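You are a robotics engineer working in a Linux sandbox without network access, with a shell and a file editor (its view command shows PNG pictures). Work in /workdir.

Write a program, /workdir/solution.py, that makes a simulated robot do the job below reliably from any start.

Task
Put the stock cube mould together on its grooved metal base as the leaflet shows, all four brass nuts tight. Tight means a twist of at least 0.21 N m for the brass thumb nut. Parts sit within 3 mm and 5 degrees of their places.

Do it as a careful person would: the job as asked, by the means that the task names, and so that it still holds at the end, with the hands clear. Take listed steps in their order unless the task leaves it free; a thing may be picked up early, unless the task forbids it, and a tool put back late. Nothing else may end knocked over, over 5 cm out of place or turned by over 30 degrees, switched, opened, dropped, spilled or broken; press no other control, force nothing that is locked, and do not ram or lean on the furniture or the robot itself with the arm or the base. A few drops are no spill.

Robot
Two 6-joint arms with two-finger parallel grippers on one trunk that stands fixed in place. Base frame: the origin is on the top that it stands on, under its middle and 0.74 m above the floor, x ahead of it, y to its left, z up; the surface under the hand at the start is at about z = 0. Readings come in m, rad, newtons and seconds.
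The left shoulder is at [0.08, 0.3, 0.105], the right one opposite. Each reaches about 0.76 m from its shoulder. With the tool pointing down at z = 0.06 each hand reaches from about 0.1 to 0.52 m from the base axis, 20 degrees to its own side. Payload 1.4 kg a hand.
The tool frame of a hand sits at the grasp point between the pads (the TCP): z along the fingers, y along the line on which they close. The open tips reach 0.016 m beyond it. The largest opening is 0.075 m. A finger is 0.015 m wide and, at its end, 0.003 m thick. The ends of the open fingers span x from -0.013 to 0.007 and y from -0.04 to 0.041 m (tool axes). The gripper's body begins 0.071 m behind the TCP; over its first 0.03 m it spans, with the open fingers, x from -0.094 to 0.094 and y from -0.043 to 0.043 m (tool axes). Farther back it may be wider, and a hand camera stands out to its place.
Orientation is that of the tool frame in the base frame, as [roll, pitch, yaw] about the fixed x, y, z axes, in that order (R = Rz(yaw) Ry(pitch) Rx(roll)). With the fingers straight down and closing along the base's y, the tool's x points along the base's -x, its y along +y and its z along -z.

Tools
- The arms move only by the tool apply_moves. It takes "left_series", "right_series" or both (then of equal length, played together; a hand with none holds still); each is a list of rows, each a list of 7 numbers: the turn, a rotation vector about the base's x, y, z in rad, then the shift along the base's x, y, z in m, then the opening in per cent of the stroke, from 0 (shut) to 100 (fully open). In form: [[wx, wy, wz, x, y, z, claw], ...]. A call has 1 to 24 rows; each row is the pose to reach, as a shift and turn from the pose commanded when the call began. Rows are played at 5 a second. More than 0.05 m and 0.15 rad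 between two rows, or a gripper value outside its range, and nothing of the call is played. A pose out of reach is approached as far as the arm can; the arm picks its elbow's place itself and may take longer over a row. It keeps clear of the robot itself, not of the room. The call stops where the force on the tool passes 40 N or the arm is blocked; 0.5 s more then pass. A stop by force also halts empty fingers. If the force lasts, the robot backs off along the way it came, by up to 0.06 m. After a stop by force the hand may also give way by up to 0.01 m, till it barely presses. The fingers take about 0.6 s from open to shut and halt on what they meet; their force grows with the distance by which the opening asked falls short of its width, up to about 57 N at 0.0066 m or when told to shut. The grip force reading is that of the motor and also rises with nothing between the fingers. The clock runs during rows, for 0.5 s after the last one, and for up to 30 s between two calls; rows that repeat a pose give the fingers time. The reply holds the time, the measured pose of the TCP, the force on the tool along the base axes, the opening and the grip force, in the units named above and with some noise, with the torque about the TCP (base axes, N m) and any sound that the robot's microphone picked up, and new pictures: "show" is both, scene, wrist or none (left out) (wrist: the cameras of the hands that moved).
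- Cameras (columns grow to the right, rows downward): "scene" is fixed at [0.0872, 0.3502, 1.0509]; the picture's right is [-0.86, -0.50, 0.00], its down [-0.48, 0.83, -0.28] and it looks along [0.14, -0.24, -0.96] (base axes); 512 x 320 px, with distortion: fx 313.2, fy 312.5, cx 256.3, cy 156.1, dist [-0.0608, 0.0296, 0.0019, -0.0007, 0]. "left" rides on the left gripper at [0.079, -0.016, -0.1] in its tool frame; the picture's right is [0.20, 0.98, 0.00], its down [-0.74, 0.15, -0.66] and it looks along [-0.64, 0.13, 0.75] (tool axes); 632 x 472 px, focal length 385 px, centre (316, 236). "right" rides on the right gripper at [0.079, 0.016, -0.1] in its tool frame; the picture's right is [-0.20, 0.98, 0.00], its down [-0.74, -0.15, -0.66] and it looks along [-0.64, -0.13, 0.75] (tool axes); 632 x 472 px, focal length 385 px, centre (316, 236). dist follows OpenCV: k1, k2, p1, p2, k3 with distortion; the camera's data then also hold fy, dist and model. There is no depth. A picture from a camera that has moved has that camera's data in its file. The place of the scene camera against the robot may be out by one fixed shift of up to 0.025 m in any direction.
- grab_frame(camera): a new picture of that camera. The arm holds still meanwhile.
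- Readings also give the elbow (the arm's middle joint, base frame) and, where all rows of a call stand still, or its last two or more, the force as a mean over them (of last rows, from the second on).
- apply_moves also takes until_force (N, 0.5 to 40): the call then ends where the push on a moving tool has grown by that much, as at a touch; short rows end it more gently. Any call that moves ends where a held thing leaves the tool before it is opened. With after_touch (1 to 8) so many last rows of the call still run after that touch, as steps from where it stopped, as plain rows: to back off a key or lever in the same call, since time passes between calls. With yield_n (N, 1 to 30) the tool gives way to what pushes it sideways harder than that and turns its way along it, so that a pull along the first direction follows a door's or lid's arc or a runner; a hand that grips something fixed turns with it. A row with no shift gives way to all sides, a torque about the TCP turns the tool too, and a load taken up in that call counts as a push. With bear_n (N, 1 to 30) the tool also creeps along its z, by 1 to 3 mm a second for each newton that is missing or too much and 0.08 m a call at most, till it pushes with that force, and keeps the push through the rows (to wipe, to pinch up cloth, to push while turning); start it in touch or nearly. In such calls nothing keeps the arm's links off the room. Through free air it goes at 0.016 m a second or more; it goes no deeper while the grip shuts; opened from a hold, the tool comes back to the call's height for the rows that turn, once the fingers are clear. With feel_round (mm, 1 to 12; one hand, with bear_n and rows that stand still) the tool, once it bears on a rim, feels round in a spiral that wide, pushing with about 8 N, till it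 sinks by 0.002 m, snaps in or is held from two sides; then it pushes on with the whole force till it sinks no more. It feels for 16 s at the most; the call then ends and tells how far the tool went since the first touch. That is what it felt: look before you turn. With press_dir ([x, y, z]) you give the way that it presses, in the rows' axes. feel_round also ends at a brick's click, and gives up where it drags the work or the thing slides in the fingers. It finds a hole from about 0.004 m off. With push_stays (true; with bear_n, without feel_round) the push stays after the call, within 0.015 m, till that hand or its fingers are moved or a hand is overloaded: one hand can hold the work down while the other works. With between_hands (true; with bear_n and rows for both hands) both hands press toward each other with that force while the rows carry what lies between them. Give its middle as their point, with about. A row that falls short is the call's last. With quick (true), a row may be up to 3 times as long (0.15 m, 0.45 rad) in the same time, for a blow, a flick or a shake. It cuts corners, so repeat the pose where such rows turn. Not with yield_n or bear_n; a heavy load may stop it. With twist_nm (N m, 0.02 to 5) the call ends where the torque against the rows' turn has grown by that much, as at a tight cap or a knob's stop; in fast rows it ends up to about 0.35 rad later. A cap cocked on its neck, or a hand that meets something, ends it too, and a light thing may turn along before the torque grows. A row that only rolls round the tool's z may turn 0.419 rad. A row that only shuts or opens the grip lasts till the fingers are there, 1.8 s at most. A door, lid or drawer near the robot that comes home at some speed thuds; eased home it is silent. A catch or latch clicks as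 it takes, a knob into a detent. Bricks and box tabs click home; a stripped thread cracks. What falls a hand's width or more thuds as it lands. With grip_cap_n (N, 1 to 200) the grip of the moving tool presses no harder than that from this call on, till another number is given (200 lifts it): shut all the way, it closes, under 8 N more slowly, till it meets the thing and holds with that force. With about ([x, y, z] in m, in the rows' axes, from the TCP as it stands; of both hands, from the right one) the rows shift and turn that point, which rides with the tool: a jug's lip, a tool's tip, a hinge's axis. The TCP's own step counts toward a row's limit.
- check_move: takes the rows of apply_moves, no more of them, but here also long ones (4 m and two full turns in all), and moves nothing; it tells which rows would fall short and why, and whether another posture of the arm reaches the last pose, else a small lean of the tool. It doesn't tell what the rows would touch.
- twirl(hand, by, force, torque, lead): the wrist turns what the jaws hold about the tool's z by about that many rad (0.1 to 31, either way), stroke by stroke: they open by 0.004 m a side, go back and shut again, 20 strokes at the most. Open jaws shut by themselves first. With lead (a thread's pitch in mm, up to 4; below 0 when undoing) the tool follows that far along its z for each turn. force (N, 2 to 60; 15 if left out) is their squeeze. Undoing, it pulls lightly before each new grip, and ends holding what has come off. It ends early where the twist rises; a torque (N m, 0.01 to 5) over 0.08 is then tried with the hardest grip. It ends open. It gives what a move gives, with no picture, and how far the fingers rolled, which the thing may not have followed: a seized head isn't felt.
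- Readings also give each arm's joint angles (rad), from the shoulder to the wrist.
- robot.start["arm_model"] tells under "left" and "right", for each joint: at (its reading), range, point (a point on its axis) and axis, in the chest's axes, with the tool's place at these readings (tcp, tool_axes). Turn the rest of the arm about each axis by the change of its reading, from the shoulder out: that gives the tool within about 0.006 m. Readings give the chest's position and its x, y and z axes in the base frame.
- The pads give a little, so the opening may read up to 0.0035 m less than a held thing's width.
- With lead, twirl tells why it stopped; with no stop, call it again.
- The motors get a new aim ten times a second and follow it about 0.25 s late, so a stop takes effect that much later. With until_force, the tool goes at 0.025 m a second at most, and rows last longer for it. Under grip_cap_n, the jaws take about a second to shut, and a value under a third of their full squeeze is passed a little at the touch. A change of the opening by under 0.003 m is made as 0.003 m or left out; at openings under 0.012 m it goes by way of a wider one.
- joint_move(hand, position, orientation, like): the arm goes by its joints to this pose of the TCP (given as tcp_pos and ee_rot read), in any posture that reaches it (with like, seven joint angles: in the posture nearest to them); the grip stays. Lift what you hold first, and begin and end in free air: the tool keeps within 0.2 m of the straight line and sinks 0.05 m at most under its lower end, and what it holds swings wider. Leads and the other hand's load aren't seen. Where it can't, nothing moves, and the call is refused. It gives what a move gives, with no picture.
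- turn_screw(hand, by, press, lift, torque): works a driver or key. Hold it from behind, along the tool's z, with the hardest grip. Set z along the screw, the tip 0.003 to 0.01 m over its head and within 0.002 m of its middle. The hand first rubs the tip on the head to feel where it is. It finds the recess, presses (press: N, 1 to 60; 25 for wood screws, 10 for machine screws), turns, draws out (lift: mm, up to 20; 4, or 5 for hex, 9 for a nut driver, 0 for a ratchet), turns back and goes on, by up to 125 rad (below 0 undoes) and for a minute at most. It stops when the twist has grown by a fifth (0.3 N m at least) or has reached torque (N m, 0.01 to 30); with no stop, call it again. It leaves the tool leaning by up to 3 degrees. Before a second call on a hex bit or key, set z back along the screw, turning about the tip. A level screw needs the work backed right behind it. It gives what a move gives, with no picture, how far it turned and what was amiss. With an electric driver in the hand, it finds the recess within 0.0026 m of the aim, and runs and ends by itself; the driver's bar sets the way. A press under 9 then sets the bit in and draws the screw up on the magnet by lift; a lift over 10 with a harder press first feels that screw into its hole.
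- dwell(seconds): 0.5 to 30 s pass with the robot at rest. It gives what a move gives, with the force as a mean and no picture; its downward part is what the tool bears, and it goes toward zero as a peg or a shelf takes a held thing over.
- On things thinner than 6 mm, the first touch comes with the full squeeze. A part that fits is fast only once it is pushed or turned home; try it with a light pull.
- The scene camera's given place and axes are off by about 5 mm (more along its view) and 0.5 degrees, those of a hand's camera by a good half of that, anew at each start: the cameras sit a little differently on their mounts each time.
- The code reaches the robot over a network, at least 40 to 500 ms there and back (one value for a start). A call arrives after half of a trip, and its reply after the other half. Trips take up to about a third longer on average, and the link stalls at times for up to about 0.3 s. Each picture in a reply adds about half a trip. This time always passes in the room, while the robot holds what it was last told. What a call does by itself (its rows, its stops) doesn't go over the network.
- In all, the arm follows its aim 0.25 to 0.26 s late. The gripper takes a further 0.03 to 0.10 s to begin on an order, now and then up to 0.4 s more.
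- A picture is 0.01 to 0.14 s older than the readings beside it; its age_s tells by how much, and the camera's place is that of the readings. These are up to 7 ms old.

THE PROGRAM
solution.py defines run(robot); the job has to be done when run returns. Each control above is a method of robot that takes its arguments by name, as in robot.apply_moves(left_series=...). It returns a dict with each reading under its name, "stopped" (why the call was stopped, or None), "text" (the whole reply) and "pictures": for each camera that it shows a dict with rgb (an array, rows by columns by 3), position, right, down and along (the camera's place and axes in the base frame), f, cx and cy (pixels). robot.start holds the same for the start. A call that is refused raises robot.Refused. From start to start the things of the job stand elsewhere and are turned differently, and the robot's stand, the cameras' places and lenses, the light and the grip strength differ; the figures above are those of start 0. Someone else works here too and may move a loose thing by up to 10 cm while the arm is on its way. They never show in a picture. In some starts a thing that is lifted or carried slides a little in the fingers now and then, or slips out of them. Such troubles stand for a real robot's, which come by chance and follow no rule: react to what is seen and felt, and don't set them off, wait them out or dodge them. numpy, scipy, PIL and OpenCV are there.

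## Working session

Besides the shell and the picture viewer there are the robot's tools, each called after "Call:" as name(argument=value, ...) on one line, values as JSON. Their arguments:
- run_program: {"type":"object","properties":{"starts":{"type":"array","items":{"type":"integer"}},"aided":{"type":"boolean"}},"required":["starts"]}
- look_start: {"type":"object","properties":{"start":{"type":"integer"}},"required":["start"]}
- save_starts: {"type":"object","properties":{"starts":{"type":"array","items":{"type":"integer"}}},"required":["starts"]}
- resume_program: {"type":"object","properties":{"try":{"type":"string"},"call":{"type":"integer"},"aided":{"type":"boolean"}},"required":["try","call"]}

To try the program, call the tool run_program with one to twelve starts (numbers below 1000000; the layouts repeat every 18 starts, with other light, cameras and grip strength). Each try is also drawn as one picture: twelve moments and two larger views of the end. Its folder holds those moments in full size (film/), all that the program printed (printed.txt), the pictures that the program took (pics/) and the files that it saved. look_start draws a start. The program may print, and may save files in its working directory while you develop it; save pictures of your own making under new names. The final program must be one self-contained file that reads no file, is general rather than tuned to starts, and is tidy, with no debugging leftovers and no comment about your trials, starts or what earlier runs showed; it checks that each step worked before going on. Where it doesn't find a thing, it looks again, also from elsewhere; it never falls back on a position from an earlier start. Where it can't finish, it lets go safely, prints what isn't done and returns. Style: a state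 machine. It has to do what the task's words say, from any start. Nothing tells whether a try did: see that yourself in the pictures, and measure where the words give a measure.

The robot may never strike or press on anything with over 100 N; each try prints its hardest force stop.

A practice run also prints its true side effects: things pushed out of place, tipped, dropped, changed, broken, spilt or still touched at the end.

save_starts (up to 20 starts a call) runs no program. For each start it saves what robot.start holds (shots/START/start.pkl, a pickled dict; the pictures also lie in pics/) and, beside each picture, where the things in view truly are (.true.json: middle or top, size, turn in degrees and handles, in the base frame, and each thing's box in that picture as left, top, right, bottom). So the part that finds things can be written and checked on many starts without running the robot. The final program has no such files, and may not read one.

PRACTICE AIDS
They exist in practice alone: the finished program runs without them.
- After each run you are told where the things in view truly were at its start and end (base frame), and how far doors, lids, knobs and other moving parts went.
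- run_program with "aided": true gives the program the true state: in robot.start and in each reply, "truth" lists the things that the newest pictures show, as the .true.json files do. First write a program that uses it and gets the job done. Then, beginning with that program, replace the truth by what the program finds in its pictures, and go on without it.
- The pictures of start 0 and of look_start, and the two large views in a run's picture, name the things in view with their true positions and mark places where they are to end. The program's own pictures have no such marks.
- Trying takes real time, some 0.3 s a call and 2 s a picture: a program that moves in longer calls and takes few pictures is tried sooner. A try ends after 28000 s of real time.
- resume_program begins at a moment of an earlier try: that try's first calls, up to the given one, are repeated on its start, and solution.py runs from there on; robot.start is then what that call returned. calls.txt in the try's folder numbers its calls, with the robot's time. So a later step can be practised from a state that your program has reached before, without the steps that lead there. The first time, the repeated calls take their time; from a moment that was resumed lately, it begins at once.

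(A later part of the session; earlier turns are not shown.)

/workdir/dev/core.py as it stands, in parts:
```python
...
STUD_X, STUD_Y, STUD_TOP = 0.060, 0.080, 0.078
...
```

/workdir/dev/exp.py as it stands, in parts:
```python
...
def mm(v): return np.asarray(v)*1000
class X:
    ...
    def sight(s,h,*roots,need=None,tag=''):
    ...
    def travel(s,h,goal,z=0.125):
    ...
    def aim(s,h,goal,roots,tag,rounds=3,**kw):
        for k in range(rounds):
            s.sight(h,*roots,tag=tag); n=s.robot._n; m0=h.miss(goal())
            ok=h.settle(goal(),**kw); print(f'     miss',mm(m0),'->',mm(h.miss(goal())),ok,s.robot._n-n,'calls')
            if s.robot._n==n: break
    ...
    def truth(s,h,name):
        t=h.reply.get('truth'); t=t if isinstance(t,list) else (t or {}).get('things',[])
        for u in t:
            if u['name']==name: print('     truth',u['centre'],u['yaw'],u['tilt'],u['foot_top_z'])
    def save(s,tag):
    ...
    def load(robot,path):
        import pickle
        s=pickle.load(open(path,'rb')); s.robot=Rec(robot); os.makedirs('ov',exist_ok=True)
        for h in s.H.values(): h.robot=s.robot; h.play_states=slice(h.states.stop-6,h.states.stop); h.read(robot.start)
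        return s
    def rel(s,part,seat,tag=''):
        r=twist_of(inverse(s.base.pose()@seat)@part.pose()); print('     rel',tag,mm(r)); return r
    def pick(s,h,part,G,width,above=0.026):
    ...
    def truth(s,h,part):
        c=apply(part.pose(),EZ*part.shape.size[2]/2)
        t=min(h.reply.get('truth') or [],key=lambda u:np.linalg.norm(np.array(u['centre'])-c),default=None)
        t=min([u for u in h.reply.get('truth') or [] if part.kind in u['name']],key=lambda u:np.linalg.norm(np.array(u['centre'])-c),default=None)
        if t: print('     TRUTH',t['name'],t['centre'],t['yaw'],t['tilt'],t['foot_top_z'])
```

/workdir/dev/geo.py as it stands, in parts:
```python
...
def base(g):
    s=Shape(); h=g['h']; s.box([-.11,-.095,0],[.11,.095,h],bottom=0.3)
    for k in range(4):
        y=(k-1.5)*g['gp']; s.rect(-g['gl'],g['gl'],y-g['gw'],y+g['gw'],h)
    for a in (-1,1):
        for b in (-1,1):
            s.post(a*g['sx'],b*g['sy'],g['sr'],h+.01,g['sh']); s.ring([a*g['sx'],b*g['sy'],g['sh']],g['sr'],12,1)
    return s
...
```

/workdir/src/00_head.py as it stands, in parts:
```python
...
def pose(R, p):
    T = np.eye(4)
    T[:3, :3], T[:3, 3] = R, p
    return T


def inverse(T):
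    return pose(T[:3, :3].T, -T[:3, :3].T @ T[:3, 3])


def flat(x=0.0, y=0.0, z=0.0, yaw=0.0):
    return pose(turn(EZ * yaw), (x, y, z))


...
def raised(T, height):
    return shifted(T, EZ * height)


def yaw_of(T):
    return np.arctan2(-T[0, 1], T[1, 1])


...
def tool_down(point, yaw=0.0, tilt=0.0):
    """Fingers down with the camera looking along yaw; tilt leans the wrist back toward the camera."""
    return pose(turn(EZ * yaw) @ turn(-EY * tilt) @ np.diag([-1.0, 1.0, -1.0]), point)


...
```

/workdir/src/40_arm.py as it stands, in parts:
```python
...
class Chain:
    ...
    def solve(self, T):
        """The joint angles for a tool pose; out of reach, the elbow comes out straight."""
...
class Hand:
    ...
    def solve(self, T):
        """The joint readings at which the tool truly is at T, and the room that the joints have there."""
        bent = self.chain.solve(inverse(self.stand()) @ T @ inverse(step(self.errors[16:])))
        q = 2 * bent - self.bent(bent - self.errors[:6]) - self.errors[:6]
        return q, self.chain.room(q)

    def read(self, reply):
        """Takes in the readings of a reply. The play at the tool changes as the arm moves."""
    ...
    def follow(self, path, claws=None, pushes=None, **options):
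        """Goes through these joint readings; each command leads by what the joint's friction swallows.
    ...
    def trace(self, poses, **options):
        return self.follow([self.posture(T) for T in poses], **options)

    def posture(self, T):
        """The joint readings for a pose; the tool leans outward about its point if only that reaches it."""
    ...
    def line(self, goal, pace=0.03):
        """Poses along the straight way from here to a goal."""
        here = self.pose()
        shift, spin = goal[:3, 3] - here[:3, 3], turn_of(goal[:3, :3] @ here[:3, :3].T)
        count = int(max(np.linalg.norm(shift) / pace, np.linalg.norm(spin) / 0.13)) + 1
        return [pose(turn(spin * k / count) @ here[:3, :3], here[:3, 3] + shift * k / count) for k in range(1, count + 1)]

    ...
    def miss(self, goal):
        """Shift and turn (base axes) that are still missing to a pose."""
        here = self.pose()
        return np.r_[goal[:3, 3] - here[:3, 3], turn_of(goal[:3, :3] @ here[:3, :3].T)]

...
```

```bash
cd /workdir; cat src/40_arm.py
```

```text
# ----------------------------------------------------------------------------------------------
# The arms: kinematics, their errors, and the moves that the robot is asked for
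# ----------------------------------------------------------------------------------------------

JOINTS = [0, 1, 3, 4, 5, 6]
STROKE = 0.075
FLIP = np.diag([-1.0, 1.0, -1.0])
# For each joint: how far its command must lead to overcome friction, its backlash (rad), its spring (N m / rad).
DEAD_BAND = np.array([0.006, 0.009, 0.0085, 0.0125, 0.0105, 0.007])
BACKLASH = np.array([0.0023, 0.0, 0.0, 0.0007, 0.002, 0.0007])
STIFFNESS = np.array([90.0, 95.0, 95.0, 10.0, 11.0, 10.0])
PLAY = spread(0.0012, 0.004)


class Chain:
    """A turning base, three pitch joints in one plane, a sideways wrist and a roll."""

    def __init__(self, start, side):
        model = start["arm_model"][side]
        q, self.range = np.array(model["at"])[JOINTS], np.array(model["range"])[JOINTS]
        point, axis = np.array(model["point"])[JOINTS] + start["chest position"], np.array(model["axis"])[JOINTS]
        self.foot = point[0] * (1, 1, 0)
        self.sign = np.sign(axis[0, 2])
        outward = np.cross(axis[1], EZ)
        wrist = point[4] + axis[4] * (axis[4] @ (point[5] - point[4]))
        plane = np.array([[(p - self.foot) @ outward, p[2]] for p in (point[1], point[2], point[3], wrist)])
        links = np.diff(plane, axis=0)
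        self.shoulder, self.lengths = plane[0], np.linalg.norm(links, axis=1)
        self.bends = wrap(np.arctan2(links[:, 0], links[:, 1]) - np.cumsum(q[1:4]))
        self.reach = np.array(model["tool_axes"]) @ (np.array(model["tcp"]) + start["chest position"] - wrist)

    def forward(self, q):
        """The tool's pose, and a point on and the direction of each joint's axis."""
        heading = turn(EZ * self.sign * q[0])
        angles = np.cumsum(q[1:4]) + self.bends
        plane = np.cumsum(np.r_[[self.shoulder], np.c_[np.sin(angles), np.cos(angles)] * self.lengths[:, None]], 0)
        points = self.foot + plane[:, :1] * heading[:, 0] + plane[:, 1:] * EZ
        pitched = heading @ turn(EY * (q[1:4].sum() - np.pi))
        leaned = pitched @ turn(-EX * self.sign * (q[4] - np.pi / 2))
        R = leaned @ turn(-EZ * self.sign * q[5]) @ FLIP
        axes = np.array([EZ * self.sign, *[heading[:, 1]] * 3, -self.sign * pitched[:, 0], -self.sign * leaned[:, 2]])
        return pose(R, points[3] + R @ self.reach), np.r_[[self.foot], points, points[3:]], axes

    def tool(self, q):
        return self.forward(q)[0]

    def solve(self, T):
        """The joint angles for a tool pose; out of reach, the elbow comes out straight."""
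        wrist = T[:3, 3] - T[:3, :3] @ self.reach - self.foot
        heading = np.arctan2(wrist[1], wrist[0])
        R = turn(-EZ * heading) @ T[:3, :3] @ FLIP
        pitch, lean, roll = np.arctan2(R[0, 2], R[2, 2]), -np.arcsin(np.clip(R[1, 2], -1, 1)), np.arctan2(R[1, 0], R[1, 1])
        last = pitch + np.pi + self.bends[2]
        span = np.array([np.hypot(wrist[0], wrist[1]), wrist[2]]) - self.shoulder - self.lengths[2] * np.array([np.sin(last), np.cos(last)])
        upper, lower = self.lengths[:2]
        cosine = (span @ span - upper ** 2 - lower ** 2) / (2 * upper * lower)
        elbow = np.arccos(np.clip(cosine, -1, 1))
        first = np.arctan2(span[0], span[1]) - np.arctan2(lower * np.sin(elbow), upper + lower * np.cos(elbow))
        q1 = first - self.bends[0]
        q2 = first + elbow - self.bends[1] - q1
        return np.array([self.sign * heading, q1, q2, pitch + np.pi - q1 - q2, np.pi / 2 - self.sign * lean, -self.sign * roll])

    def room(self, q):
        """The least angle that any joint has left, with a straight elbow counted as a limit."""
        return min((q - self.range[:, 0]).min(), (self.range[:, 1] - q).min(), (q[2] + self.bends[1] - self.bends[0] - 0.3) / 2)


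class Hand:
    """One arm: where its tool truly is, as far as the filter knows, and how to send it somewhere."""

    def __init__(self, robot, belief, side):
        self.robot, self.belief, self.side = robot, belief, side
        self.chain = Chain(robot.start, side)
        self.outward = 1 if side == "left" else -1
        # Joint offsets (6), the stand's pose (6), sag of four joints (4), passing play at the tool (6).
        self.errors = np.zeros(22)
        self.states = belief.enrol(self, 22)
        self.play_states = slice(self.states.stop - 6, self.states.stop)
        belief.reset(self.states, np.r_[0.012, 0.015, 0.025, 0.04, 0.04, 0.045, spread(0.003, 0.01), 0.015, 0.02, 0.03, 0.03, PLAY])
        self.q, self.slack, self.dead_band = None, np.zeros(6), DEAD_BAND.copy()
        self.held, self.picture = None, None
        self.read(robot.start)
        self.command, self.claw = self.q.copy(), 100.0
        self.camera = Frame(belief)
        self.camera.put(self, inverse(self.reading) @ Picture(robot.start["pictures"][side]).place, spread(0.0025, 0.004))
        self.fingers = Frame(belief)
        self.fingers.put(self, np.eye(4), spread(0.0001, 0.001))

    def nudge(self, change):
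        self.errors = self.errors + change

    def save(self):
        return self.errors.copy()

    def restore(self, errors):
        self.errors = errors.copy()

    def loosen(self, deviation):
        self.belief.covariance[self.play_states, self.play_states] += np.diag(deviation ** 2)

    def levers(self, q):
        """For joints 1 to 4, about how hard the arm's weight turns them."""
        T, points, axes = self.chain.forward(q)
        weight = (points[4] + T[:3, 3]) / 2
        return np.cross(weight - points[1:5], axes[1:5])[:, 2] - (0.3, 0.2, 0, 0)

    def bent(self, q):
        return q + self.errors[:6] + np.r_[0, self.errors[12:16] * self.levers(q), 0]

    def stand(self):
        foot = pose(np.eye(3), self.chain.foot)
        return foot @ step(self.errors[6:12]) @ inverse(foot)

    def pose_at(self, q):
        return self.stand() @ self.chain.tool(self.bent(q)) @ step(self.errors[16:])

    def pose(self):
        return self.pose_at(self.q)

    def sensitivity(self):
        _, points, axes = self.chain.forward(self.bent(self.q))
        joints = adjoint(self.stand()) @ np.c_[np.cross(points, axes), axes].T
        twists = np.zeros((6, STATES))
        twists[:, self.states] = np.c_[joints, adjoint(pose(np.eye(3), self.chain.foot)),
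                                       joints[:, 1:5] * self.levers(self.q), adjoint(self.pose())]
        return twists

    def solve(self, T):
        """The joint readings at which the tool truly is at T, and the room that the joints have there."""
        bent = self.chain.solve(inverse(self.stand()) @ T @ inverse(step(self.errors[16:])))
        q = 2 * bent - self.bent(bent - self.errors[:6]) - self.errors[:6]
        return q, self.chain.room(q)

    def read(self, reply):
        """Takes in the readings of a reply. The play at the tool changes as the arm moves."""
        side = self.side
        reading = pose(Rotation.from_euler("xyz", reply[side + "_ee_rot"]).as_matrix(), reply[side + "_tcp_pos"])
        self.motors = (self.chain.solve(reading) + np.array(reply[side + "_joint angles"])[JOINTS]) / 2
        if self.q is None:
            self.q = self.motors
        else:
            self.q = np.clip(self.q, self.motors - BACKLASH, self.motors + BACKLASH)
            moved = twist_of(inverse(self.reading) @ reading)
            kept = np.exp(-np.linalg.norm(moved[:3]) / 0.04 - np.linalg.norm(moved[3:]) / 0.3 - 0.15)
            play, covariance = self.play_states, self.belief.covariance
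            self.errors[16:] *= kept
            covariance[play, :] *= kept
            covariance[:, play] *= kept
            covariance[play, play] += np.diag((1 - kept ** 2) * PLAY ** 2)
        self.reading = reading
        self.opening, self.grip_force = reply[side + "_opening"], reply[side + "_grasp_force"]
        self.force, self.torque = np.array(reply[side + "_force"]), np.array(reply[side + "_ft_torque"])
        self.reply = reply

    def play(self, changes, claws=None, touch=False, quick=False, **options):
        """Plays changes of the joint commands, one for each row. Gives why it was stopped, or None."""
        claws = [self.claw] * len(changes) if claws is None else claws
        start, origin = self.q, self.command
        rows, before = [], np.zeros(6)
        for change, claw in zip(changes, claws):
            gap = twist_of(inverse(self.chain.tool(origin + before)) @ self.chain.tool(origin + change))
            count = int(max(np.linalg.norm(gap[:3]) / 0.042, np.linalg.norm(gap[3:]) / 0.135, np.abs(change - before).max() / 0.2) / (3 if quick else 1)) + 1
            rows += [(origin + before + (change - before) * (k + 1) / count, claw) for k in range(count)]
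            before = change
        if quick:
            options["quick"] = True
        stopped = None
        while rows and not stopped:
            chunk, rows = rows[:24], rows[24:]
            first, series = self.chain.tool(self.command), []
            for q, claw in chunk:
                T = self.chain.tool(q)
                series.append([*map(float, turn_of(T[:3, :3] @ first[:3, :3].T)), *map(float, T[:3, 3] - first[:3, 3]), float(claw)])
            self.read(self.robot.apply_moves(**{self.side + "_series": series}, **options))
            self.command, self.claw = chunk[-1]
            stopped = self.reply["stopped"]
        self.picture = None
        if stopped:
            self.command, self.slack = self.q.copy(), np.zeros(6)
            if "twist_nm" not in options:
                raise Setback(f"the {self.side} arm was stopped: {stopped}")
        else:
            self.note_slack(start, changes, touch)
        return stopped

    def note_slack(self, start, changes, touch):
        """Keeps track of how far each command now leads its joint, and learns the dead bands."""
        steps = np.diff([np.zeros(6), *changes], axis=0)
        last = np.zeros(6)
        for one in steps:
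            last = np.where(one * last >= 0, last + one, np.where(np.abs(one) > 0.002, one, last))
        way = np.sign(last)
        driven = (np.abs(last) > 2.3 * self.dead_band) | ((self.q - start) * way > 0.003) & (np.abs(changes[-1] - last) < 0.002)
        driven &= not touch
        self.q = np.where(driven, self.motors - way * BACKLASH, self.q)
        grown = changes[-1] - (self.q - start)
        turned = driven & (self.slack * way < -0.9 * self.dead_band) & (np.abs(changes[-1]).max() < 0.4)
        self.dead_band += 0.2 * turned * (np.clip(np.abs(grown) / 2, 0.4 * DEAD_BAND, 2.5 * DEAD_BAND) - self.dead_band)
        self.slack = self.slack + grown
        if not touch:
            self.slack = np.where(driven, way * self.dead_band, np.clip(self.slack, -1.4 * self.dead_band, 1.4 * self.dead_band))

    def follow(self, path, claws=None, pushes=None, **options):
        """Goes through these joint readings; each command leads by what the joint's friction swallows.

        With pushes (a force at the tool for each row, base axes) it also leads by what the springs give.
        """
        changes, before, slack = [], self.q, np.clip(self.slack, -self.dead_band, self.dead_band)
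        for k, q in enumerate(path):
            way = q - before
            slack = np.where(np.abs(way) > 0.0015, np.sign(way) * self.dead_band, slack)
            spring = 0.0
            if pushes is not None:
                T, points, axes = self.chain.forward(q)
                spring = np.cross(axes, T[:3, 3] - points) @ pushes[k] / STIFFNESS
            changes.append(q - self.q + slack + spring - self.slack)
            before = np.where(np.abs(way) > 0.0015, q, before)
        return self.play(changes, claws, **options)

    def trace(self, poses, **options):
        return self.follow([self.posture(T) for T in poses], **options)

    def posture(self, T):
        """The joint readings for a pose; the tool leans outward about its point if only that reaches it."""
        out = (T[:3, 3] - self.chain.foot) * (1, 1, 0)
        axis = np.cross(out, EZ) / np.linalg.norm(out)
        for lean in np.arange(0, 0.9, 0.02):
            q, _ = self.solve(pose(turn(axis * lean) @ T[:3, :3], T[:3, 3]))
            roll = np.clip(q[5], *(self.chain.range[5] + (0.02, -0.02)))
            if abs(roll - q[5]) < 0.15 and self.chain.room(np.r_[q[:5], roll]) > 0.015:
                return np.r_[q[:5], roll]
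        raise Setback(f"the {self.side} arm can't reach {T[:3, 3].round(3)}")

    def line(self, goal, pace=0.03):
        """Poses along the straight way from here to a goal."""
        here = self.pose()
        shift, spin = goal[:3, 3] - here[:3, 3], turn_of(goal[:3, :3] @ here[:3, :3].T)
        count = int(max(np.linalg.norm(shift) / pace, np.linalg.norm(spin) / 0.13)) + 1
        return [pose(turn(spin * k / count) @ here[:3, :3], here[:3, 3] + shift * k / count) for k in range(1, count + 1)]

    def go(self, goal, pace=0.025, **options):
        return self.trace(self.line(goal, pace), **options)

    def points(self, opening=None):
        return gripper_points(self.claw * STROKE / 100 if opening is None else opening, self.camera.local[:3, 3])

    def loaded_points(self):
        if self.held is None:
            return self.points()
        return np.r_[self.points(self.opening), apply(self.held.local, self.held.shape.outline())]

    def miss(self, goal):
        """Shift and turn (base axes) that are still missing to a pose."""
        here = self.pose()
        return np.r_[goal[:3, 3] - here[:3, 3], turn_of(goal[:3, :3] @ here[:3, :3].T)]

    def settle(self, goal, side=0.001, height=0.0015, lean=0.015, yaw=0.008, tries=3):
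        """Corrects the pose until it is within these bounds of the goal; gives the number of moves made."""
        goal, bounds = self.pose_at(self.posture(goal)), np.array([side, side, height, lean, lean, yaw])
        for done in range(tries):
            miss = self.miss(goal)
            if (np.abs(miss) < bounds).all():
                return done
            T, points, axes = self.chain.forward(self.q)
            slopes = np.c_[np.cross(axes, T[:3, 3] - points), axes].T / bounds[:, None]
            options = []
            for moving in itertools.product((False, True), repeat=6):
                change = np.zeros(6)
                if any(moving):
                    change[list(moving)] = np.linalg.lstsq(slopes[:, list(moving)], miss / bounds, rcond=None)[0]
                reverses = np.abs(np.sign(change) - self.slack / self.dead_band) * moving
                cost = np.sum((miss / bounds - slopes @ change) ** 2) + 0.15 * sum(moving) + 0.1 * reverses.sum()
                options.append((cost, change))
            change = min(options, key=lambda option: option[0])[1]
            if not change.any():
                return done
            self.follow([np.clip(self.q + change, *self.chain.range.T)])
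        return tries

    def open_to(self, width, rows=1, **options):
        claw = float(np.clip(100 * width / STROKE, 0, 100))
        return self.play([np.zeros(6)] * rows, [claw] * rows, touch=True, **options)

    def look(self):
        """A new picture of the hand's camera, with the gripper taken out of it."""
        reply = self.robot.apply_moves(**{self.side + "_series": [[0.0] * 6 + [self.claw]]}, show="wrist")
        before = self.q
        self.read(reply)
        self.slack = self.slack - (self.q - before)
        self.picture = picture = Picture(reply["pictures"][self.side])
        self.mask(picture)
        return picture

    def mask(self, picture):
        picture.free[int(0.82 * picture.height):] = 0
        for hull in finger_hulls(self.opening):
            picture.block(apply(inverse(self.camera.local), hull), 5)

    def calibrate(self, data):
        """Finds the camera's place on the hand from the fingers in its picture."""
        picture = Picture(data)
        self.fingers.shape = fingers_shape(self.opening)
        return self.belief.observe(picture, self.camera, [self.fingers], [self.fingers])[self.fingers]
```

```bash
cd /workdir; cat dev/exp.py; cat solution.py; cat dev/build.py; cat dev/dv.py
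```

```text
"""Experiment helpers (development only)."""
from dv import *
import os
from rec import Rec
np.set_printoptions(precision=1,suppress=True,linewidth=200)
def mm(v): return np.asarray(v)*1000
class X:
    def __init__(s,robot,resume=None):
        s.robot=Rec(robot); s.b=Belief(); os.makedirs('ov',exist_ok=True)
        s.H={k:Hand(s.robot,s.b,k) for k in SIDES}
        for k,h in s.H.items():
            m=h.calibrate(robot.start['pictures'][k]); print('cal',k,round(m.edges,2))
        s.T=from_truth(s.b,robot.start['truth'] if isinstance(robot.start['truth'],list) else robot.start['truth']['things'],(0.003,0.02))
        s.base=s.T['base'][0]
    def fam(s,p):
        return [p]+[q for c in s.b.children(p) for q in s.fam(c)]
    def sight(s,h,*roots,need=None,tag=''):
        pic=h.look(); parts=[p for r in roots for p in s.fam(r)]
        for p in s.b.children(s.base):
            if p.seat is not None: p.put(s.base,p.seat,spread((.0005,.0005,.0001),(.015,.001,.003)) if p.kind.endswith('slat') else spread((.001,.001,.0004),(.005,.005,.008)))
        d={h:spread(.003,.01)}
        if h.held: d[h.held]=spread((.0015,.0003,.0015),(.005,.03,.005))
        m=s.b.observe(pic,h.camera,parts,roots if need is None else need,[d])
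        n=s.robot._n-1
        cv2.imwrite(f'ov/{n:04d}.jpg',overlay(s.b,pic,h.camera,parts,scale=1.5)[:580])
        print(f'  [{n}] {tag} look',' '.join(f'{p.kind[0]}{int(x.points)}:{x.edges:.2f}' for p,x in m.items()),'F',h.force,'op',round(h.opening*1000,1))
        return m
    def travel(s,h,goal,z=0.125):
        here=h.pose(); path=[]
        up=lambda T:s.lean(h,raised(T,max(0,z-T[2,3])))
        A,B=up(here),up(goal)
        path=h.line(A); qa,qb=path[-1],h.solve(B)[0]
        n=int(np.abs(qb-qa).max()/0.1)+1
        path+=[qa+(qb-qa)*k/n for k in range(1,n+1)]
        qg=h.solve(s.lean(h,goal))[0]
        path+=[qb+(qg-qb)*k/2 for k in (1,2)]
        r=h.follow(path); print(f'  [{s.robot._n-1}] travel',r,mm(h.miss(goal)),'room',round(h.solve(goal)[1],2))
    def lean(s,h,U):
        for lean in np.arange(0,0.8,0.05):
            out=U[:3,3]-h.chain.foot; out[2]=0; out/=np.linalg.norm(out)
            V=pose(turn(-np.cross(EZ,out)*lean)@U[:3,:3],U[:3,3])
            if h.solve(V)[1]>0.02: return V
        return s.lean(h,raised(U,-0.01))
    def go(s,h,goal,pace=0.02,**kw):
        goal=s.lean(h,goal)
        r=h.follow(h.line(goal,pace),**kw); print(f'  [{s.robot._n-1}] go',r,mm(h.miss(goal)),'F',h.force); return r
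    def aim(s,h,goal,roots,tag,rounds=3,**kw):
        for k in range(rounds):
            s.sight(h,*roots,tag=tag); n=s.robot._n; m0=h.miss(goal())
            ok=h.settle(goal(),**kw); print(f'     miss',mm(m0),'->',mm(h.miss(goal())),ok,s.robot._n-n,'calls')
            if s.robot._n==n: break
    def choose(s,h,P,Q,point,z=0.06,yaws=(0,np.pi)):
        best=None
        for yaw in yaws:
            for tilt in np.arange(0,0.65,0.1):
                G=tool_down(point,yaw,tilt)
                room=min(h.solve(raised(T@G,d))[1] for T in (P,Q) for d in (0,z))
                if room>0.08 and (best is None or tilt<best[0]): best=(tilt,yaw,G)
        print('grip',best and best[:2]); return best and best[2]
    def attach(s,h,part,dev):
        L=inverse(h.pose())@part.pose(); part.put(h,L,dev); h.held=part
    def truth(s,h,name):
        t=h.reply.get('truth'); t=t if isinstance(t,list) else (t or {}).get('things',[])
        for u in t:
            if u['name']==name: print('     truth',u['centre'],u['yaw'],u['tilt'],u['foot_top_z'])
    def save(s,tag):
        import pickle
        r=s.robot; s.robot=None
        for h in s.H.values(): h.robot=None; h.picture=None
        keep={k:h.reply for k,h in s.H.items()}
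        for h in s.H.values(): h.reply=None
        pickle.dump(s,open(f'state_{tag}.pkl','wb')); s.robot=r
        for k,h in s.H.items(): h.robot=r; h.reply=keep[k]
        print('SAVED',tag,'at call',r._n-1)
    @staticmethod
    def load(robot,path):
        import pickle
        s=pickle.load(open(path,'rb')); s.robot=Rec(robot); os.makedirs('ov',exist_ok=True)
        for h in s.H.values(): h.robot=s.robot; h.play_states=slice(h.states.stop-6,h.states.stop); h.read(robot.start)
        return s
    def rel(s,part,seat,tag=''):
        r=twist_of(inverse(s.base.pose()@seat)@part.pose()); print('     rel',tag,mm(r)); return r
    def pick(s,h,part,G,width,above=0.026):
        root=part.parent or part
        h.claw=width/STROKE*100
        s.travel(h,raised(part.pose()@G,0.06)); s.sight(h,root)
        s.go(h,raised(part.pose()@G,above))
        s.aim(h,lambda:raised(part.pose()@G,above),[root],'pre',side=0.002,height=0.003,lean=.03,yaw=.03,rounds=2)
        s.go(h,part.pose()@G)
        s.aim(h,lambda:part.pose()@G,[root],'at',side=0.0015,height=0.002,lean=.03,yaw=.03,rounds=2)
        h.open_to(0,2); print('  shut',h.opening,h.grip_force,h.force)
        s.attach(h,part,spread((0.0008,0.0015,0.0008),(0.03,0.015,0.03)))
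        s.go(h,raised(h.pose(),0.05)); s.sight(h,part,tag='held'); print('  held',mm(twist_of(part.local@G)),mm(s.b.doubt(part,h)))
    def release(s,h,part,seat,width):
        h.follow([h.q],touch=True); h.open_to(width,2)
        part.put(s.base,seat,spread((0.001,0.001,0.002),(0.04,0.02,0.01))); h.held=None
        s.go(h,raised(h.pose(),0.04)); s.sight(h,s.base,tag='done'); s.rel(part,seat); s.truth(h,part); part.seat=seat
    def truth(s,h,part):
        c=apply(part.pose(),EZ*part.shape.size[2]/2)
        t=min(h.reply.get('truth') or [],key=lambda u:np.linalg.norm(np.array(u['centre'])-c),default=None)
        t=min([u for u in h.reply.get('truth') or [] if part.kind in u['name']],key=lambda u:np.linalg.norm(np.array(u['centre'])-c),default=None)
        if t: print('     TRUTH',t['name'],t['centre'],t['yaw'],t['tilt'],t['foot_top_z'])
import sys; sys.path.insert(0,'/workdir/dev')
from exp import *
def run(robot):
    x=X.load(robot,'/workdir/runs/007_start0/state_cross.pkl'); base=x.base
    L=x.H['left']; x.travel(L,tool_down((0.15,0.55,0.13),1.2,0.1))
    h=x.H['right']
    for p in x.b.children(base):
        t=p.local[:3,3]; p.seat=flat(0,round(t[1]/.015)*.015,GROOVE_FLOOR) if p.kind=='long slat' else flat(round(t[0]/.015)*.015,0,BASE_TOP,np.pi/2)
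    lid=x.T['lid'][0]; seat=flat(0,0,GRID_TOP-LID_SKIRT)
    G=x.choose(h,lid.pose(),base.pose()@seat,(0,0,0.032),z=0.04)
    h.claw=45
    x.travel(h,raised(base.pose()@seat@G,0.06)); x.sight(h,base)
    x.go(h,raised(base.pose()@seat@G,0.012)); x.sight(h,base)
    x.pick(h,lid,G,0.035,0.026)
    goal=lambda dz,dx=0,dy=0,yaw=0:base.pose()@seat@flat(dx,dy,dz,yaw)@inverse(lid.local)
    x.travel(h,goal(0.045),0.125); x.sight(h,base,lid,need=[lid])
    x.go(h,goal(0.012)); x.aim(h,lambda:goal(0.012),[base,lid],'hover',side=0.0008,rounds=2)
    for z in (0.003,-0.003):
        h.follow(h.line(goal(z),0.004),touch=True); x.sight(h,base,lid); x.rel(lid,seat,f'{z}')
    x.release(h,lid,seat,0.03)
    x.save('lid')
    for k,bar in enumerate(x.T['bar'][::-1]):
        print('BAR',k)
        for f in (0,np.pi):
            seat=flat((1-2*k)*STUD_X,0,BAR_FLOOR,np.pi/2+f)
            G=x.choose(h,bar.pose(),base.pose()@seat,(0,0,0.019),z=0.03)
            if G is not None: break
        if G is None: continue
        x.pick(h,bar,G,0.045,0.024)
        goal=lambda dz,dx=0,dy=0,yaw=0:base.pose()@seat@flat(dx,dy,dz,yaw)@inverse(bar.local)
        x.travel(h,goal(0.04)); x.sight(h,base,bar)
        x.go(h,goal(0.029)); x.aim(h,lambda:goal(0.029),[base,bar],'hover',side=0.0008,rounds=2)
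        for z in (0.018,0.008,-0.002):
            h.follow(h.line(goal(z),0.004),touch=True); x.sight(h,base,bar); x.rel(bar,seat,f'{z}')
        x.release(h,bar,seat,0.036)
    x.save('bars')
    nut=x.T['nut'][1]
    seat=flat(STUD_X,-STUD_Y,STUD_TOP,np.pi/2+0.8); nut.local=flat(*nut.local[:2,3],0,0.6)
    G=tool_down((0,0,0.021),0,0)
    x.pick(h,nut,G,0.045,0.026)
    goal=lambda dz,dx=0,dy=0,yaw=0:base.pose()@seat@flat(dx,dy,dz,yaw)@inverse(nut.local)
    x.travel(h,goal(0.015),0.12); x.sight(h,base,nut)
    x.go(h,goal(0.005)); x.aim(h,lambda:goal(0.005),[base,nut],'hover',side=0.0008,rounds=2)
    for z in (-0.001,-0.005,-0.009):
        h.follow(h.line(goal(z),0.004),touch=True); x.sight(h,base,nut); x.rel(nut,seat,f'{z}'); x.truth(h,nut)
    print(h.reply['text'][-300:])
    x.save('nut')
import glob,sys
src=''.join(open(f).read() for f in sorted(glob.glob('/workdir/src/*.py')))
open('/workdir/dev/core.py','w').write(src)
"""development drawing"""
from core import *
def overlay(belief,picture,camera,parts,gain=1.5,scale=2):
    im=np.clip(picture.rgb[:,:,::-1].astype('f')*gain,0,255).astype(np.uint8)
    im[picture.free==0]=(im[picture.free==0]*0.7+np.array([40,0,0])).astype('uint8')
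    im=cv2.resize(im,None,fx=scale,fy=scale,interpolation=cv2.INTER_CUBIC)
    if parts:
        f=Fit(belief,picture,camera,parts,np.zeros(STATES)); P,_=f.placed(np.array(f.seen))
        for p in picture.pixels(P):
            if picture.lookup(picture.free,p[None])[0]: cv2.circle(im,tuple((((p+.5)*scale-.5)*16).astype(int)),int(9*scale),(0,0,255),-1,cv2.LINE_AA,4)
    return im
def sheet(ims,cols,out,scale=1.0):
    ims=[cv2.resize(i,None,fx=scale,fy=scale,interpolation=cv2.INTER_AREA) for i in ims]
    h=max(i.shape[0] for i in ims); w=max(i.shape[1] for i in ims)
    ims=[cv2.copyMakeBorder(i,0,h-i.shape[0],0,w-i.shape[1],0) for i in ims]
    while len(ims)%cols: ims.append(ims[0]*0)
    cv2.imwrite(out,np.vstack([np.hstack(ims[r:r+cols]) for r in range(0,len(ims),cols)]))
def from_truth(belief,things,dev=(0.001,0.01)):
    names={'mould base':'base','mould lid':'lid','clamp bar':'bar','brass thumb nut':'nut'}; d={}
    for t in things: d.setdefault(t['name'],[]).append(flat(t['centre'][0],t['centre'][1],0,np.radians(t['yaw'])))
    out={}
    for n,k in names.items():
        for T in d.get(n,[]):
            p=belief.part(k); p.put(None,T,lying(*dev)); out.setdefault(k,[]).append(p)
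    for n in ('long','cross'):
        Ts=d[n+' slat']; T=Ts[0].copy(); T[:3,3]=np.mean([t[:3,3] for t in Ts],0)
        r=belief.part(n+' rack'); r.put(None,T,lying(*dev)); out[r.kind]=[r]
        for y in r.shape.slots:
            p=belief.part(n+' slat'); p.put(r,flat(0,y,RACK_FLOOR),spread((.0005,.0003,.0001),(.015,.001,.002))); out.setdefault(p.kind,[]).append(p)
    return out
def plot(x,y,title='',w=420,h=300,line=False):
    x,y=np.asarray(x,float),np.asarray(y,float); im=np.full((h,w,3),255,np.uint8)
    X=lambda v:(40+(v-x.min())/(np.ptp(x)+1e-9)*(w-50)); Y=lambda v:(h-20-(v-y.min())/(np.ptp(y)+1e-9)*(h-45))
    cv2.line(im,(int(X(0)),0),(int(X(0)),h),(200,200,200)); cv2.line(im,(0,int(Y(0))),(w,int(Y(0))),(200,200,200))
    P=np.c_[X(x),Y(y)].astype(np.int32)
    if line: cv2.polylines(im,[P],False,(0,150,0))
    for p in P: cv2.circle(im,tuple(map(int,p)),2,(200,0,0),-1)
    for t,p in ((title,(60,14)),(f'{y.max():.3g}',(0,28)),(f'{y.min():.3g}',(0,h-20)),(f'{x.min():.3g}',(40,h-4)),(f'{x.max():.3g}',(w-45,h-4))): cv2.putText(im,t,p,0,.42,(0,0,0))
    return im
```

```bash
cd /workdir; cat dev/rec.py dev/lay.py dev/mont.py; ls shots/0 shots/0/pics; cat runs/010_start0/printed.txt | tail -80; cat runs/009_start0/printed.txt | tail -60
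```

```text
"""Development wrapper: logs every call and reply to log.pkl (pictures as files)."""
import pickle, time, cv2, os, numpy as np
class Rec:
    def __init__(s,robot):
        s._r=robot; s.Refused=robot.Refused; s.start=robot.start; s._n=0; s._f=open('log.pkl','wb'); os.makedirs('im',exist_ok=True)
        s._log('start',{},robot.start,0)
    def _log(s,name,kw,r,dt):
        r=dict(r); pics={}
        for c,p in (r.get('pictures') or {}).items():
            p=dict(p); f=f'im/{s._n:04d}_{c}.png'; cv2.imwrite(f,p.pop('rgb')[:,:,::-1],[cv2.IMWRITE_PNG_COMPRESSION,1]); p['file']=f; pics[c]=p
        r['pictures']=pics
        pickle.dump((s._n,name,kw,r,dt),s._f); s._f.flush(); s._n+=1
    def note(s,tag,**kw):
        pickle.dump((s._n-1,'note',dict(tag=tag,**kw),{},0),s._f); s._f.flush()
    def __getattr__(s,name):
        def call(**kw):
            t=time.time()
            try: r=getattr(s._r,name)(**kw)
            except s.Refused as e:
                s._log(name,kw,{'refused':str(e)},time.time()-t); raise
            s._log(name,kw,r,time.time()-t); return r
        return call
def load(d):
    out=[]
    with open(d+'/log.pkl','rb') as f:
        while True:
            try: out.append(pickle.load(f))
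            except EOFError: break
    return out
def picture(d,p):
    p=dict(p); p['rgb']=cv2.imread(d+'/'+p['file'])[:,:,::-1].copy(); return p
import json, pickle, numpy as np
from vis import planar
def layout(i):
    th=[]
    for c in ['scene','left','right']:
        for t in json.load(open(f'/workdir/shots/{i}/pics/000_{c}.true.json'))['things']:
            if not any(t['name']==u['name'] and t['centre']==u['centre'] for u in th): th.append(t)
    d={}
    for t in th: d.setdefault(t['name'],[]).append(planar(t['centre'][0],t['centre'][1],np.radians(t['yaw'])))
    return d
def start(i): return pickle.load(open(f'/workdir/shots/{i}/start.pkl','rb'))
import cv2, numpy as np, sys
# usage: mont.py out cols scale [r] files...
out,cols,scale=sys.argv[1],int(sys.argv[2]),float(sys.argv[3]); fs=sys.argv[4:]
rot=False
if fs[0]=='r': rot=True; fs=fs[1:]
ims=[]
for f in fs:
    im=cv2.imread(f)
    if rot: im=im[::-1,::-1].copy()
    im=cv2.resize(im,None,fx=scale,fy=scale,interpolation=cv2.INTER_CUBIC if scale>1 else cv2.INTER_AREA)
    cv2.putText(im,f.split('/')[-1][:-4],(4,14),0,0.5,(0,255,255),1); ims.append(im)
h=max(i.shape[0] for i in ims); w=max(i.shape[1] for i in ims)
ims=[cv2.copyMakeBorder(i,0,h-i.shape[0],0,w-i.shape[1],0) for i in ims]
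while len(ims)%cols: ims.append(np.zeros_like(ims[0]))
cv2.imwrite(out,np.vstack([np.hstack(ims[r:r+cols]) for r in range(0,len(ims),cols)]))
shots/0:
pics
start.pkl

shots/0/pics:
000_left.json
000_left.png
000_left.true.json
000_right.json
000_right.png
000_right.true.json
000_scene.json
000_scene.png
000_scene.true.json
  [26]  look b74:0.79 l0:0.00 l0:0.00 l0:0.00 l0:0.00 c0:0.00 c0:0.00 c0:0.00 c0:0.00 c0:0.00 c0:0.00 l98:0.87 F [3.  3.7 1.2] op 15.5
     rel 0.003 [-1.5 -1.2  9.5  6.7 12.1  0.8]
  [28]  look b76:0.71 l0:0.00 l0:0.00 l0:0.00 l0:0.00 c0:0.00 c0:0.00 c0:0.00 c0:0.00 c0:0.00 c0:0.00 l98:0.86 F [0.1 1.4 2.4] op 15.5
     rel -0.003 [-2.  -0.4  9.3 13.6 16.   0.5]
  [31] go None [ -2.3  -2.6 -14.6 -30.4  25.8   0.2] F [-4.7 -5.5 -3.1]
  [32] done look b101:0.67 l98:0.60 l0:0.00 l0:0.00 l0:0.00 l0:0.00 c0:0.00 c0:0.00 c0:0.00 c0:0.00 c0:0.00 c0:0.00 F [-2.1 -2.2 -1.9] op 29.5
     rel  [-0.2  1.   0.6 -4.6  3.2 -5.5]
     TRUTH mould lid [0.372, 0.117, 0.062] -95.0 2 [0.041, 0.083]
SAVED lid at call 32
BAR 0
grip None
grip (np.float64(0.30000000000000004), 3.141592653589793)
  [33] travel None [ -3.7  -2.9  -2.1 -18.7  26.3  -3.5] room 0.33
  [34]  look b110:0.69 F [1.6 0.  0.4] op 44.5
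  [35] go None [ -0.1   2.1   2.   10.8 -10.1   3.5] F [-0.6 -1.1  1.5]
  [36] pre look b127:0.69 F [-1.   0.9  1.7] op 44.5
     miss [  0.1   1.1   0.8   8.3 -10.4  12. ] -> [  0.1   1.1   0.8   8.3 -10.4  12. ] True 0 calls
  [37] go None [-0.2 -0.2 -0.2  2.1 -1.8  1.3] F [-0.6 -1.2  1.3]
  [38] at look b142:0.78 F [ 0.3 -0.1  0.7] op 44.5
     miss [ 0.6 -0.1 -1.5 -0.6 -0.2  3.9] -> [ 0.6 -0.1 -1.5 -0.6 -0.2  3.9] True 0 calls
  shut 0.023 57.1 [ 0.4 -0.4  2.7]
  [40] go None [ 2.1  2.2  1.7 -1.   3.9 -6.3] F [ 1.  -1.1 -2.8]
  [41] held look b75:0.89 F [ 0.6 -0.5 -2.5] op 23.0
  held [ 0.2  0.4  0.5  1.3  1.9 -8.6] [ 0.8  0.3  0.5 20.5  7.1  4.6]
  [42] travel None [ 0.3 -0.8  0.  -5.4 -0.7 -2.4] room 0.05
  [43]  look b60:0.77 l93:0.38 l0:0.00 l0:0.00 l0:0.00 l0:0.00 c0:0.00 c0:0.00 c0:0.00 c0:0.00 c0:0.00 c0:0.00 b75:0.90 F [-0.7 -2.  -0.9] op 23.0
  [44] go None [-0.7 -0.8  1.8  1.2 -2.5 -1.9] F [1.5 2.4 0.3]
  [45] hover look b57:0.72 l89:0.43 l0:0.00 l0:0.00 l0:0.00 l0:0.00 c0:0.00 c0:0.00 c0:0.00 c0:0.00 c0:0.00 c0:0.00 b75:0.90 F [ 1.4  0.5 -0.2] op 23.0
     miss [ 0.6  0.2  2.2  0.3 -2.6 -0.7] -> [  1.9   2.6   2.9  11.9 -10.4  -3.4] False 3 calls
  [49] hover look b55:0.65 l87:0.42 l0:0.00 l0:0.00 l0:0.00 l0:0.00 c0:0.00 c0:0.00 c0:0.00 c0:0.00 c0:0.00 c0:0.00 b75:0.92 F [ 0.1 -0.6 -1.7] op 23.0
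     miss [  3.2   3.4   3.8  12.2 -12.8  -3.2] -> [-0.4  0.2  6.9  9.9 -5.1 -3.9] False 3 calls
  [54]  look b27:0.66 l86:0.62 l0:0.00 l0:0.00 l0:0.00 l0:0.00 c0:0.00 c0:0.00 c0:0.00 c0:0.00 c0:0.00 c0:0.00 b75:0.92 F [2.4 3.2 0.5] op 23.0
     rel 0.018 [ 1.4  0.7 16.3  5.7 -4.1 -0. ]
  [56]  look b36:0.68 l86:0.60 l0:0.00 l0:0.00 l0:0.00 l0:0.00 c0:0.00 c0:0.00 c0:0.00 c0:0.00 c0:0.00 c0:0.00 b75:0.92 F [1.8 1.5 0.7] op 23.0
     rel 0.008 [ 1.   0.3 11.6  5.1 -4.6 -0.5]
  [58]  look b36:0.58 l86:0.55 l0:0.00 l0:0.00 l0:0.00 l0:0.00 c0:0.00 c0:0.00 c0:0.00 c0:0.00 c0:0.00 c0:0.00 b72:0.89 F [1.4 2.7 1.9] op 23.0
     rel -0.002 [ 0.6  0.2  6.7 -2.6  0.6 -0.2]
  [61] go None [ 0.9  0.9 -2.9  3.9 -5.9 -2.7] F [-0.9 -0.4 -1.1]
  [62] done look b74:0.67 l100:0.44 b104:0.62 l0:0.00 l0:0.00 l0:0.00 l0:0.00 c0:0.00 c0:0.00 c0:0.00 c0:0.00 c0:0.00 c0:0.00 F [ 0.7  0.9 -0.8] op 36.0
     rel  [-0.1 -0.1  1.5  7.8  2.6  6.7]
     TRUTH clamp bar [0.365, 0.055, 0.066] 175.0 2 [0.059, 0.072]
BAR 1
grip None
grip None
SAVED bars at call 62
  [63] travel None [-0.8 -1.7 -2.8 -3.7  9.2  1.9] room 0.33
  [64]  look n84:0.85 F [0.2 0.8 0.6] op 45.0
  [65] go None [ 0.6 -0.8 -1.6  0.7  2.3  5.4] F [-0.3 -0.5  2.2]
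  [66] pre look n84:0.82 F [-0.6  0.5  0.5] op 45.0
     miss [ 0.6 -1.  -1.6  0.1  3.2  5.4] -> [ 0.6 -1.  -1.6  0.1  3.2  5.4] True 0 calls
  [67] go None [-0.9  0.8 -0.4 -1.6 -0.4  0.4] F [ 0.2 -0.5  1.6]
  [68] at look n84:0.78 F [-0.1  0.6  0.8] op 45.0
     miss [-0.6  1.3 -0.  -3.3 -0.5  2.2] -> [-0.6  1.3 -0.  -3.3 -0.5  2.2] True 0 calls
  shut 0.027 57.2 [1.1 0.5 2.2]
  [70] go None [  0.7   0.9   4.1   6.7 -11.2   0.2] F [ 0.   1.5 -1.9]
  [71] held look n53:0.80 F [-0.2  0.2 -1.3] op 27.0
  held [-0.8  0.1 -0.4 -5.5  0.6  2.6] [ 0.5  0.5  0.6 25.3 12.7 30. ]
  [72] travel None [  -0.3   -0.    -6.6 -141.5   88.2   -4.8] room -0.13
  [73]  look b206:0.68 l147:0.34 b132:0.59 l0:0.00 l0:0.00 l0:0.00 l0:0.00 c15:0.88 c13:0.90 c13:0.87 c13:0.62 c0:0.00 c13:0.58 n53:0.79 F [0.6 0.8 1.4] op 27.0
  [74] go None [  1.8   1.4   3.6  15.1 -11.4  -2.7] F [-0.6 -0.7 -1. ]
  [75] hover look b181:0.77 l127:0.28 b93:0.65 l0:0.00 l0:0.00 l0:0.00 l0:0.00 c15:0.82 c15:0.89 c15:0.84 c0:0.00 c0:0.00 c15:0.56 n53:0.81 F [-2.3 -1.6 -1.8] op 27.0
     miss [  3.3   1.    3.9 -69.8  39.8  -1.9] -> [  2.9   3.9   4.3 -55.4  36.2  -2.7] False 3 calls
  [79] hover look b182:0.72 l131:0.37 b63:0.52 l0:0.00 l0:0.00 l0:0.00 l0:0.00 c15:0.87 c15:0.96 c15:0.90 c0:0.00 c0:0.00 c16:0.55 n54:0.84 F [0.6 1.7 3.5] op 27.0
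     miss [  3.3   2.6   4.1 -58.6  36.3  -1.2] -> [48.1 68.2 39.8  6.9  2.3 -1.6] False 3 calls
  [84]  look b56:0.57 l0:0.00 b0:0.00 l12:0.57 l6:0.66 l0:0.00 l0:0.00 c0:0.00 c0:0.00 c0:0.00 c0:0.00 c0:0.00 c11:0.66 n54:0.84 F [ 1.5  2.  19.8] op 26.7
     rel -0.001 [-160.5  -39.5  -73.7   48.5 -222.5   10.6]
     TRUTH brass thumb nut [0.192, -0.074, 0.01] -78.0 13 [-0.003, 0.022]
  [88]  look b63:0.91 l0:0.00 b0:0.00 l10:0.78 l4:0.98 l0:0.00 l0:0.00 c0:0.00 c0:0.00 c0:0.00 c0:0.00 c0:0.00 c7:0.82 n54:0.83 F [ 1.9  2.9 14.4] op 26.7
     rel -0.005 [-145.6  -38.9  -74.9   53.9 -183.2  -18.3]
     TRUTH brass thumb nut [0.2, -0.065, 0.009] -79.0 10 [-0.002, 0.021]
  [92]  look b55:0.63 l0:0.00 b0:0.00 l12:0.89 l6:0.96 l0:0.00 l0:0.00 c0:0.00 c0:0.00 c0:0.00 c0:0.00 c0:0.00 c12:0.93 n53:0.82 F [ 2.7  2.3 16.5] op 26.7
     rel -0.009 [-143.3  -38.3  -74.5   31.8 -199.8   14.2]
     TRUTH brass thumb nut [0.201, -0.063, 0.01] -77.0 12 [-0.002, 0.022]
ight_grasp_force: 57.0
right_joint angles: [0.958, 0.068, 0.0, 2.168, 0.756, 1.593, 0.182]
right_elbow: [0.082, -0.2689, 0.368]
right joints allow a turn about the tool's z of: [1.92, -2.443]
chest position: [0.0001, -0.0, 0.105]
chest axes: [[1.0, 0.0, 0.0001], [0.0, 1.0, 0.0], [-0.0001, 0.0, 1.0]]
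SAVED nut at call 92
  [20] hover look b81:0.33 l0:0.00 l0:0.00 l0:0.00 l0:0.00 c0:0.00 c0:0.00 c0:0.00 c0:0.00 c0:0.00 c0:0.00 l100:0.67 F [ 2.4  2.  -0.7] op 15.5
     miss [-1.4 -0.   6.6  7.6 -0.3  3.3] -> [-2.8 -2.6 -5.6 -8.1 14.4  1.9] False 3 calls
  [24] hover look b64:0.59 l0:0.00 l0:0.00 l0:0.00 l0:0.00 c0:0.00 c0:0.00 c0:0.00 c0:0.00 c0:0.00 c0:0.00 l100:0.64 F [ 1.7 -0.2 -2.7] op 15.5
     miss [-2.9 -2.9 -5.2 -7.7 13.9  1.5] -> [-1.3 -0.9 -1.7 -5.2 12.3  1.4] False 3 calls
  [29]  look b75:0.29 l0:0.00 l0:0.00 l0:0.00 l0:0.00 c0:0.00 c0:0.00 c0:0.00 c0:0.00 c0:0.00 c0:0.00 l100:0.74 F [1.8 1.5 2.1] op 15.5
     rel 0.003 [-4.2  1.7  8.2  9.7 17.2  3. ]
  [31]  look b77:0.36 l0:0.00 l0:0.00 l0:0.00 l0:0.00 c0:0.00 c0:0.00 c0:0.00 c0:0.00 c0:0.00 c0:0.00 l99:0.77 F [2.4 2.8 4. ] op 15.5
     rel -0.003 [-5.1  1.7  7.5 12.7 20.8  2.9]
  [34] go None [ -2.4  -4.3 -16.  -37.   33.5  -1. ] F [-5.2 -7.  -3.3]
  [35] done look b102:0.60 l103:0.47 l0:0.00 l0:0.00 l0:0.00 l0:0.00 c0:0.00 c0:0.00 c0:0.00 c0:0.00 c0:0.00 c0:0.00 F [-1.7 -3.7 -1.2] op 29.5
     rel  [-0.3 -0.8  1.9 44.5 24.3  6.9]
     TRUTH mould base [0.371, 0.114, 0.039] -95.0 0 [0.0, 0.078]
BAR 0
Traceback (most recent call last):
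  File "solution.py", line 27, in run
    x.pick(h,bar,G,0.045,0.024)
    ~~~~~~^^^^^^^^^^^^^^^^^^^^^
  File "/workdir/dev/exp.py", line 82, in pick
    s.travel(h,raised(part.pose()@G,0.06)); s.sight(h,root)
    ~~~~~~~~^^^^^^^^^^^^^^^^^^^^^^^^^^^^^^
  File "/workdir/dev/exp.py", line 27, in travel
    A,B=up(here),up(goal)
                 ~~^^^^^^
  File "/workdir/dev/exp.py", line 26, in <lambda>
    up=lambda T:s.lean(h,raised(T,max(0,z-T[2,3])))
                ~~~~~~^^^^^^^^^^^^^^^^^^^^^^^^^^^^^
  File "/workdir/dev/exp.py", line 39, in lean
    return s.lean(h,raised(U,-0.01))
           ~~~~~~^^^^^^^^^^^^^^^^^^^
  File "/workdir/dev/exp.py", line 39, in lean
    return s.lean(h,raised(U,-0.01))
           ~~~~~~^^^^^^^^^^^^^^^^^^^
  File "/workdir/dev/exp.py", line 39, in lean
    return s.lean(h,raised(U,-0.01))
           ~~~~~~^^^^^^^^^^^^^^^^^^^
  File "/workdir/dev/exp.py", line 38, in lean
    if h.solve(V)[1]>0.02: return V
       ~~~~~~~^^^
  File "/workdir/dev/core.py", line 819, in solve
    q = 2 * bent - self.bent(bent - self.errors[:6]) - self.errors[:6]
                   ~~~~~~~~~^^^^^^^^^^^^^^^^^^^^^^^^
  File "/workdir/dev/core.py", line 796, in bent
    return q + self.errors[:6] + np.r_[0, self.errors[12:16] * self.levers(q), 0]
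                                                               ~~~~~~~~~~~^^^
  File "/workdir/dev/core.py", line 793, in levers
    return np.cross(weight - points[1:5], axes[1:5])[:, 2] - (0.3, 0.2, 0, 0)
           ~~~~~~~~^^^^^^^^^^^^^^^^^^^^^^^^^^^^^^^^^
RecursionError: maximum recursion depth exceeded
```

View /workdir/start0/pics/000_scene.png

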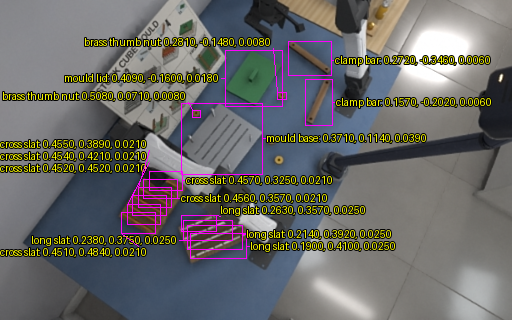

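```bash
cd /workdir; python3 dev/build.py; python3 - <<'E'
import re
s=open('dev/exp.py').read()
a=s.index("    def travel("); b=s.index("    def aim(")
s=s[:a]+'''    def travel(s,h,goal,z=0.135):
        here=h.pose()
        up=lambda T:raised(T,max(0,z-T[2,3]))
        path=[h.posture(T) for T in h.line(up(here))]; qa,qb=path[-1],h.posture(up(goal))
        n=int(np.abs(qb-qa).max()/0.1)+1
        path+=[qa+(qb-qa)*k/n for k in range(1,n+1)]
        qg=h.posture(goal)
        path+=[qb+(qg-qb)*k/2 for k in (1,2)]
        r=h.follow(path); print(f'  [{s.robot._n-1}] travel',r,mm(h.miss(goal)),'room',round(h.solve(goal)[1],2))
    def go(s,h,goal,pace=0.02,**kw):
        r=h.go(goal,pace,**kw); print(f'  [{s.robot._n-1}] go',r,mm(h.miss(goal)),'F',h.force); return r
'''+s[b:]
open('dev/exp.py','w').write(s)
E
cat > solution.py <<'E'
import sys; sys.path.insert(0,'/workdir/dev')
from exp import *
def run(robot):
    x=X.load(robot,'/workdir/runs/010_start0/state_bars.pkl'); base=x.base
    R=x.H['right']; x.travel(R,tool_down((0.2,-0.42,0.14),-0.6,0.0))
    h=x.H['left']
    print([n.pose()[:3,3]*1000 for n in x.T['nut']], h.chain.range*1000)
    nut=max(x.T['nut'],key=lambda n:n.pose()[0,3])
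    d=nut.pose()[:2,3]-h.chain.foot[:2]; nut.local=flat(*nut.local[:2,3],0,np.arctan2(d[1],d[0])+np.pi)
    for yaw in (0,np.pi):
        print(yaw,h.solve(nut.pose()@tool_down((0,0,0.021),yaw,0.3))[1])
    nut.local=flat(*nut.local[:2,3],0,np.arctan2(d[1],d[0]))
    G=tool_down((0,0,0.021),0,0.3)
    x.pick(h,nut,G,0.04,0.026)
    S=base.pose()@flat(STUD_X,-STUD_Y,STUD_TOP); d=S[:2,3]-h.chain.foot[:2]; print(S[:3,3]*1000)
    seat=flat(STUD_X,-STUD_Y,STUD_TOP,np.arctan2(d[1],d[0])-yaw_of(base.pose())+0.6)
    goal=lambda dz,yaw=0:base.pose()@seat@flat(0,0,dz,yaw)@inverse(nut.local)
    x.travel(h,goal(0.015),0.13); x.sight(h,base,nut)
    x.go(h,goal(0.005)); x.aim(h,lambda:goal(0.005),[base,nut],'hover',side=0.0008,rounds=2)
    x.save('hover')
    for z in (0.001,-0.003,-0.006):
        h.go(goal(z),0.004,touch=True); x.sight(h,base,nut); x.rel(nut,seat,f'{z}'); x.truth(h,nut)
    for a in (0.4,0.8,1.2):
        h.trace([goal(-0.006,-a+0.4-k*0.1) for k in range(1,5)],touch=True); x.sight(h,base,nut); x.rel(nut,seat,f'{a}'); x.truth(h,nut); print(h.torque*1000)
    print(h.reply['text'])
    x.save('nut')
E
```

```text
(no output)
```

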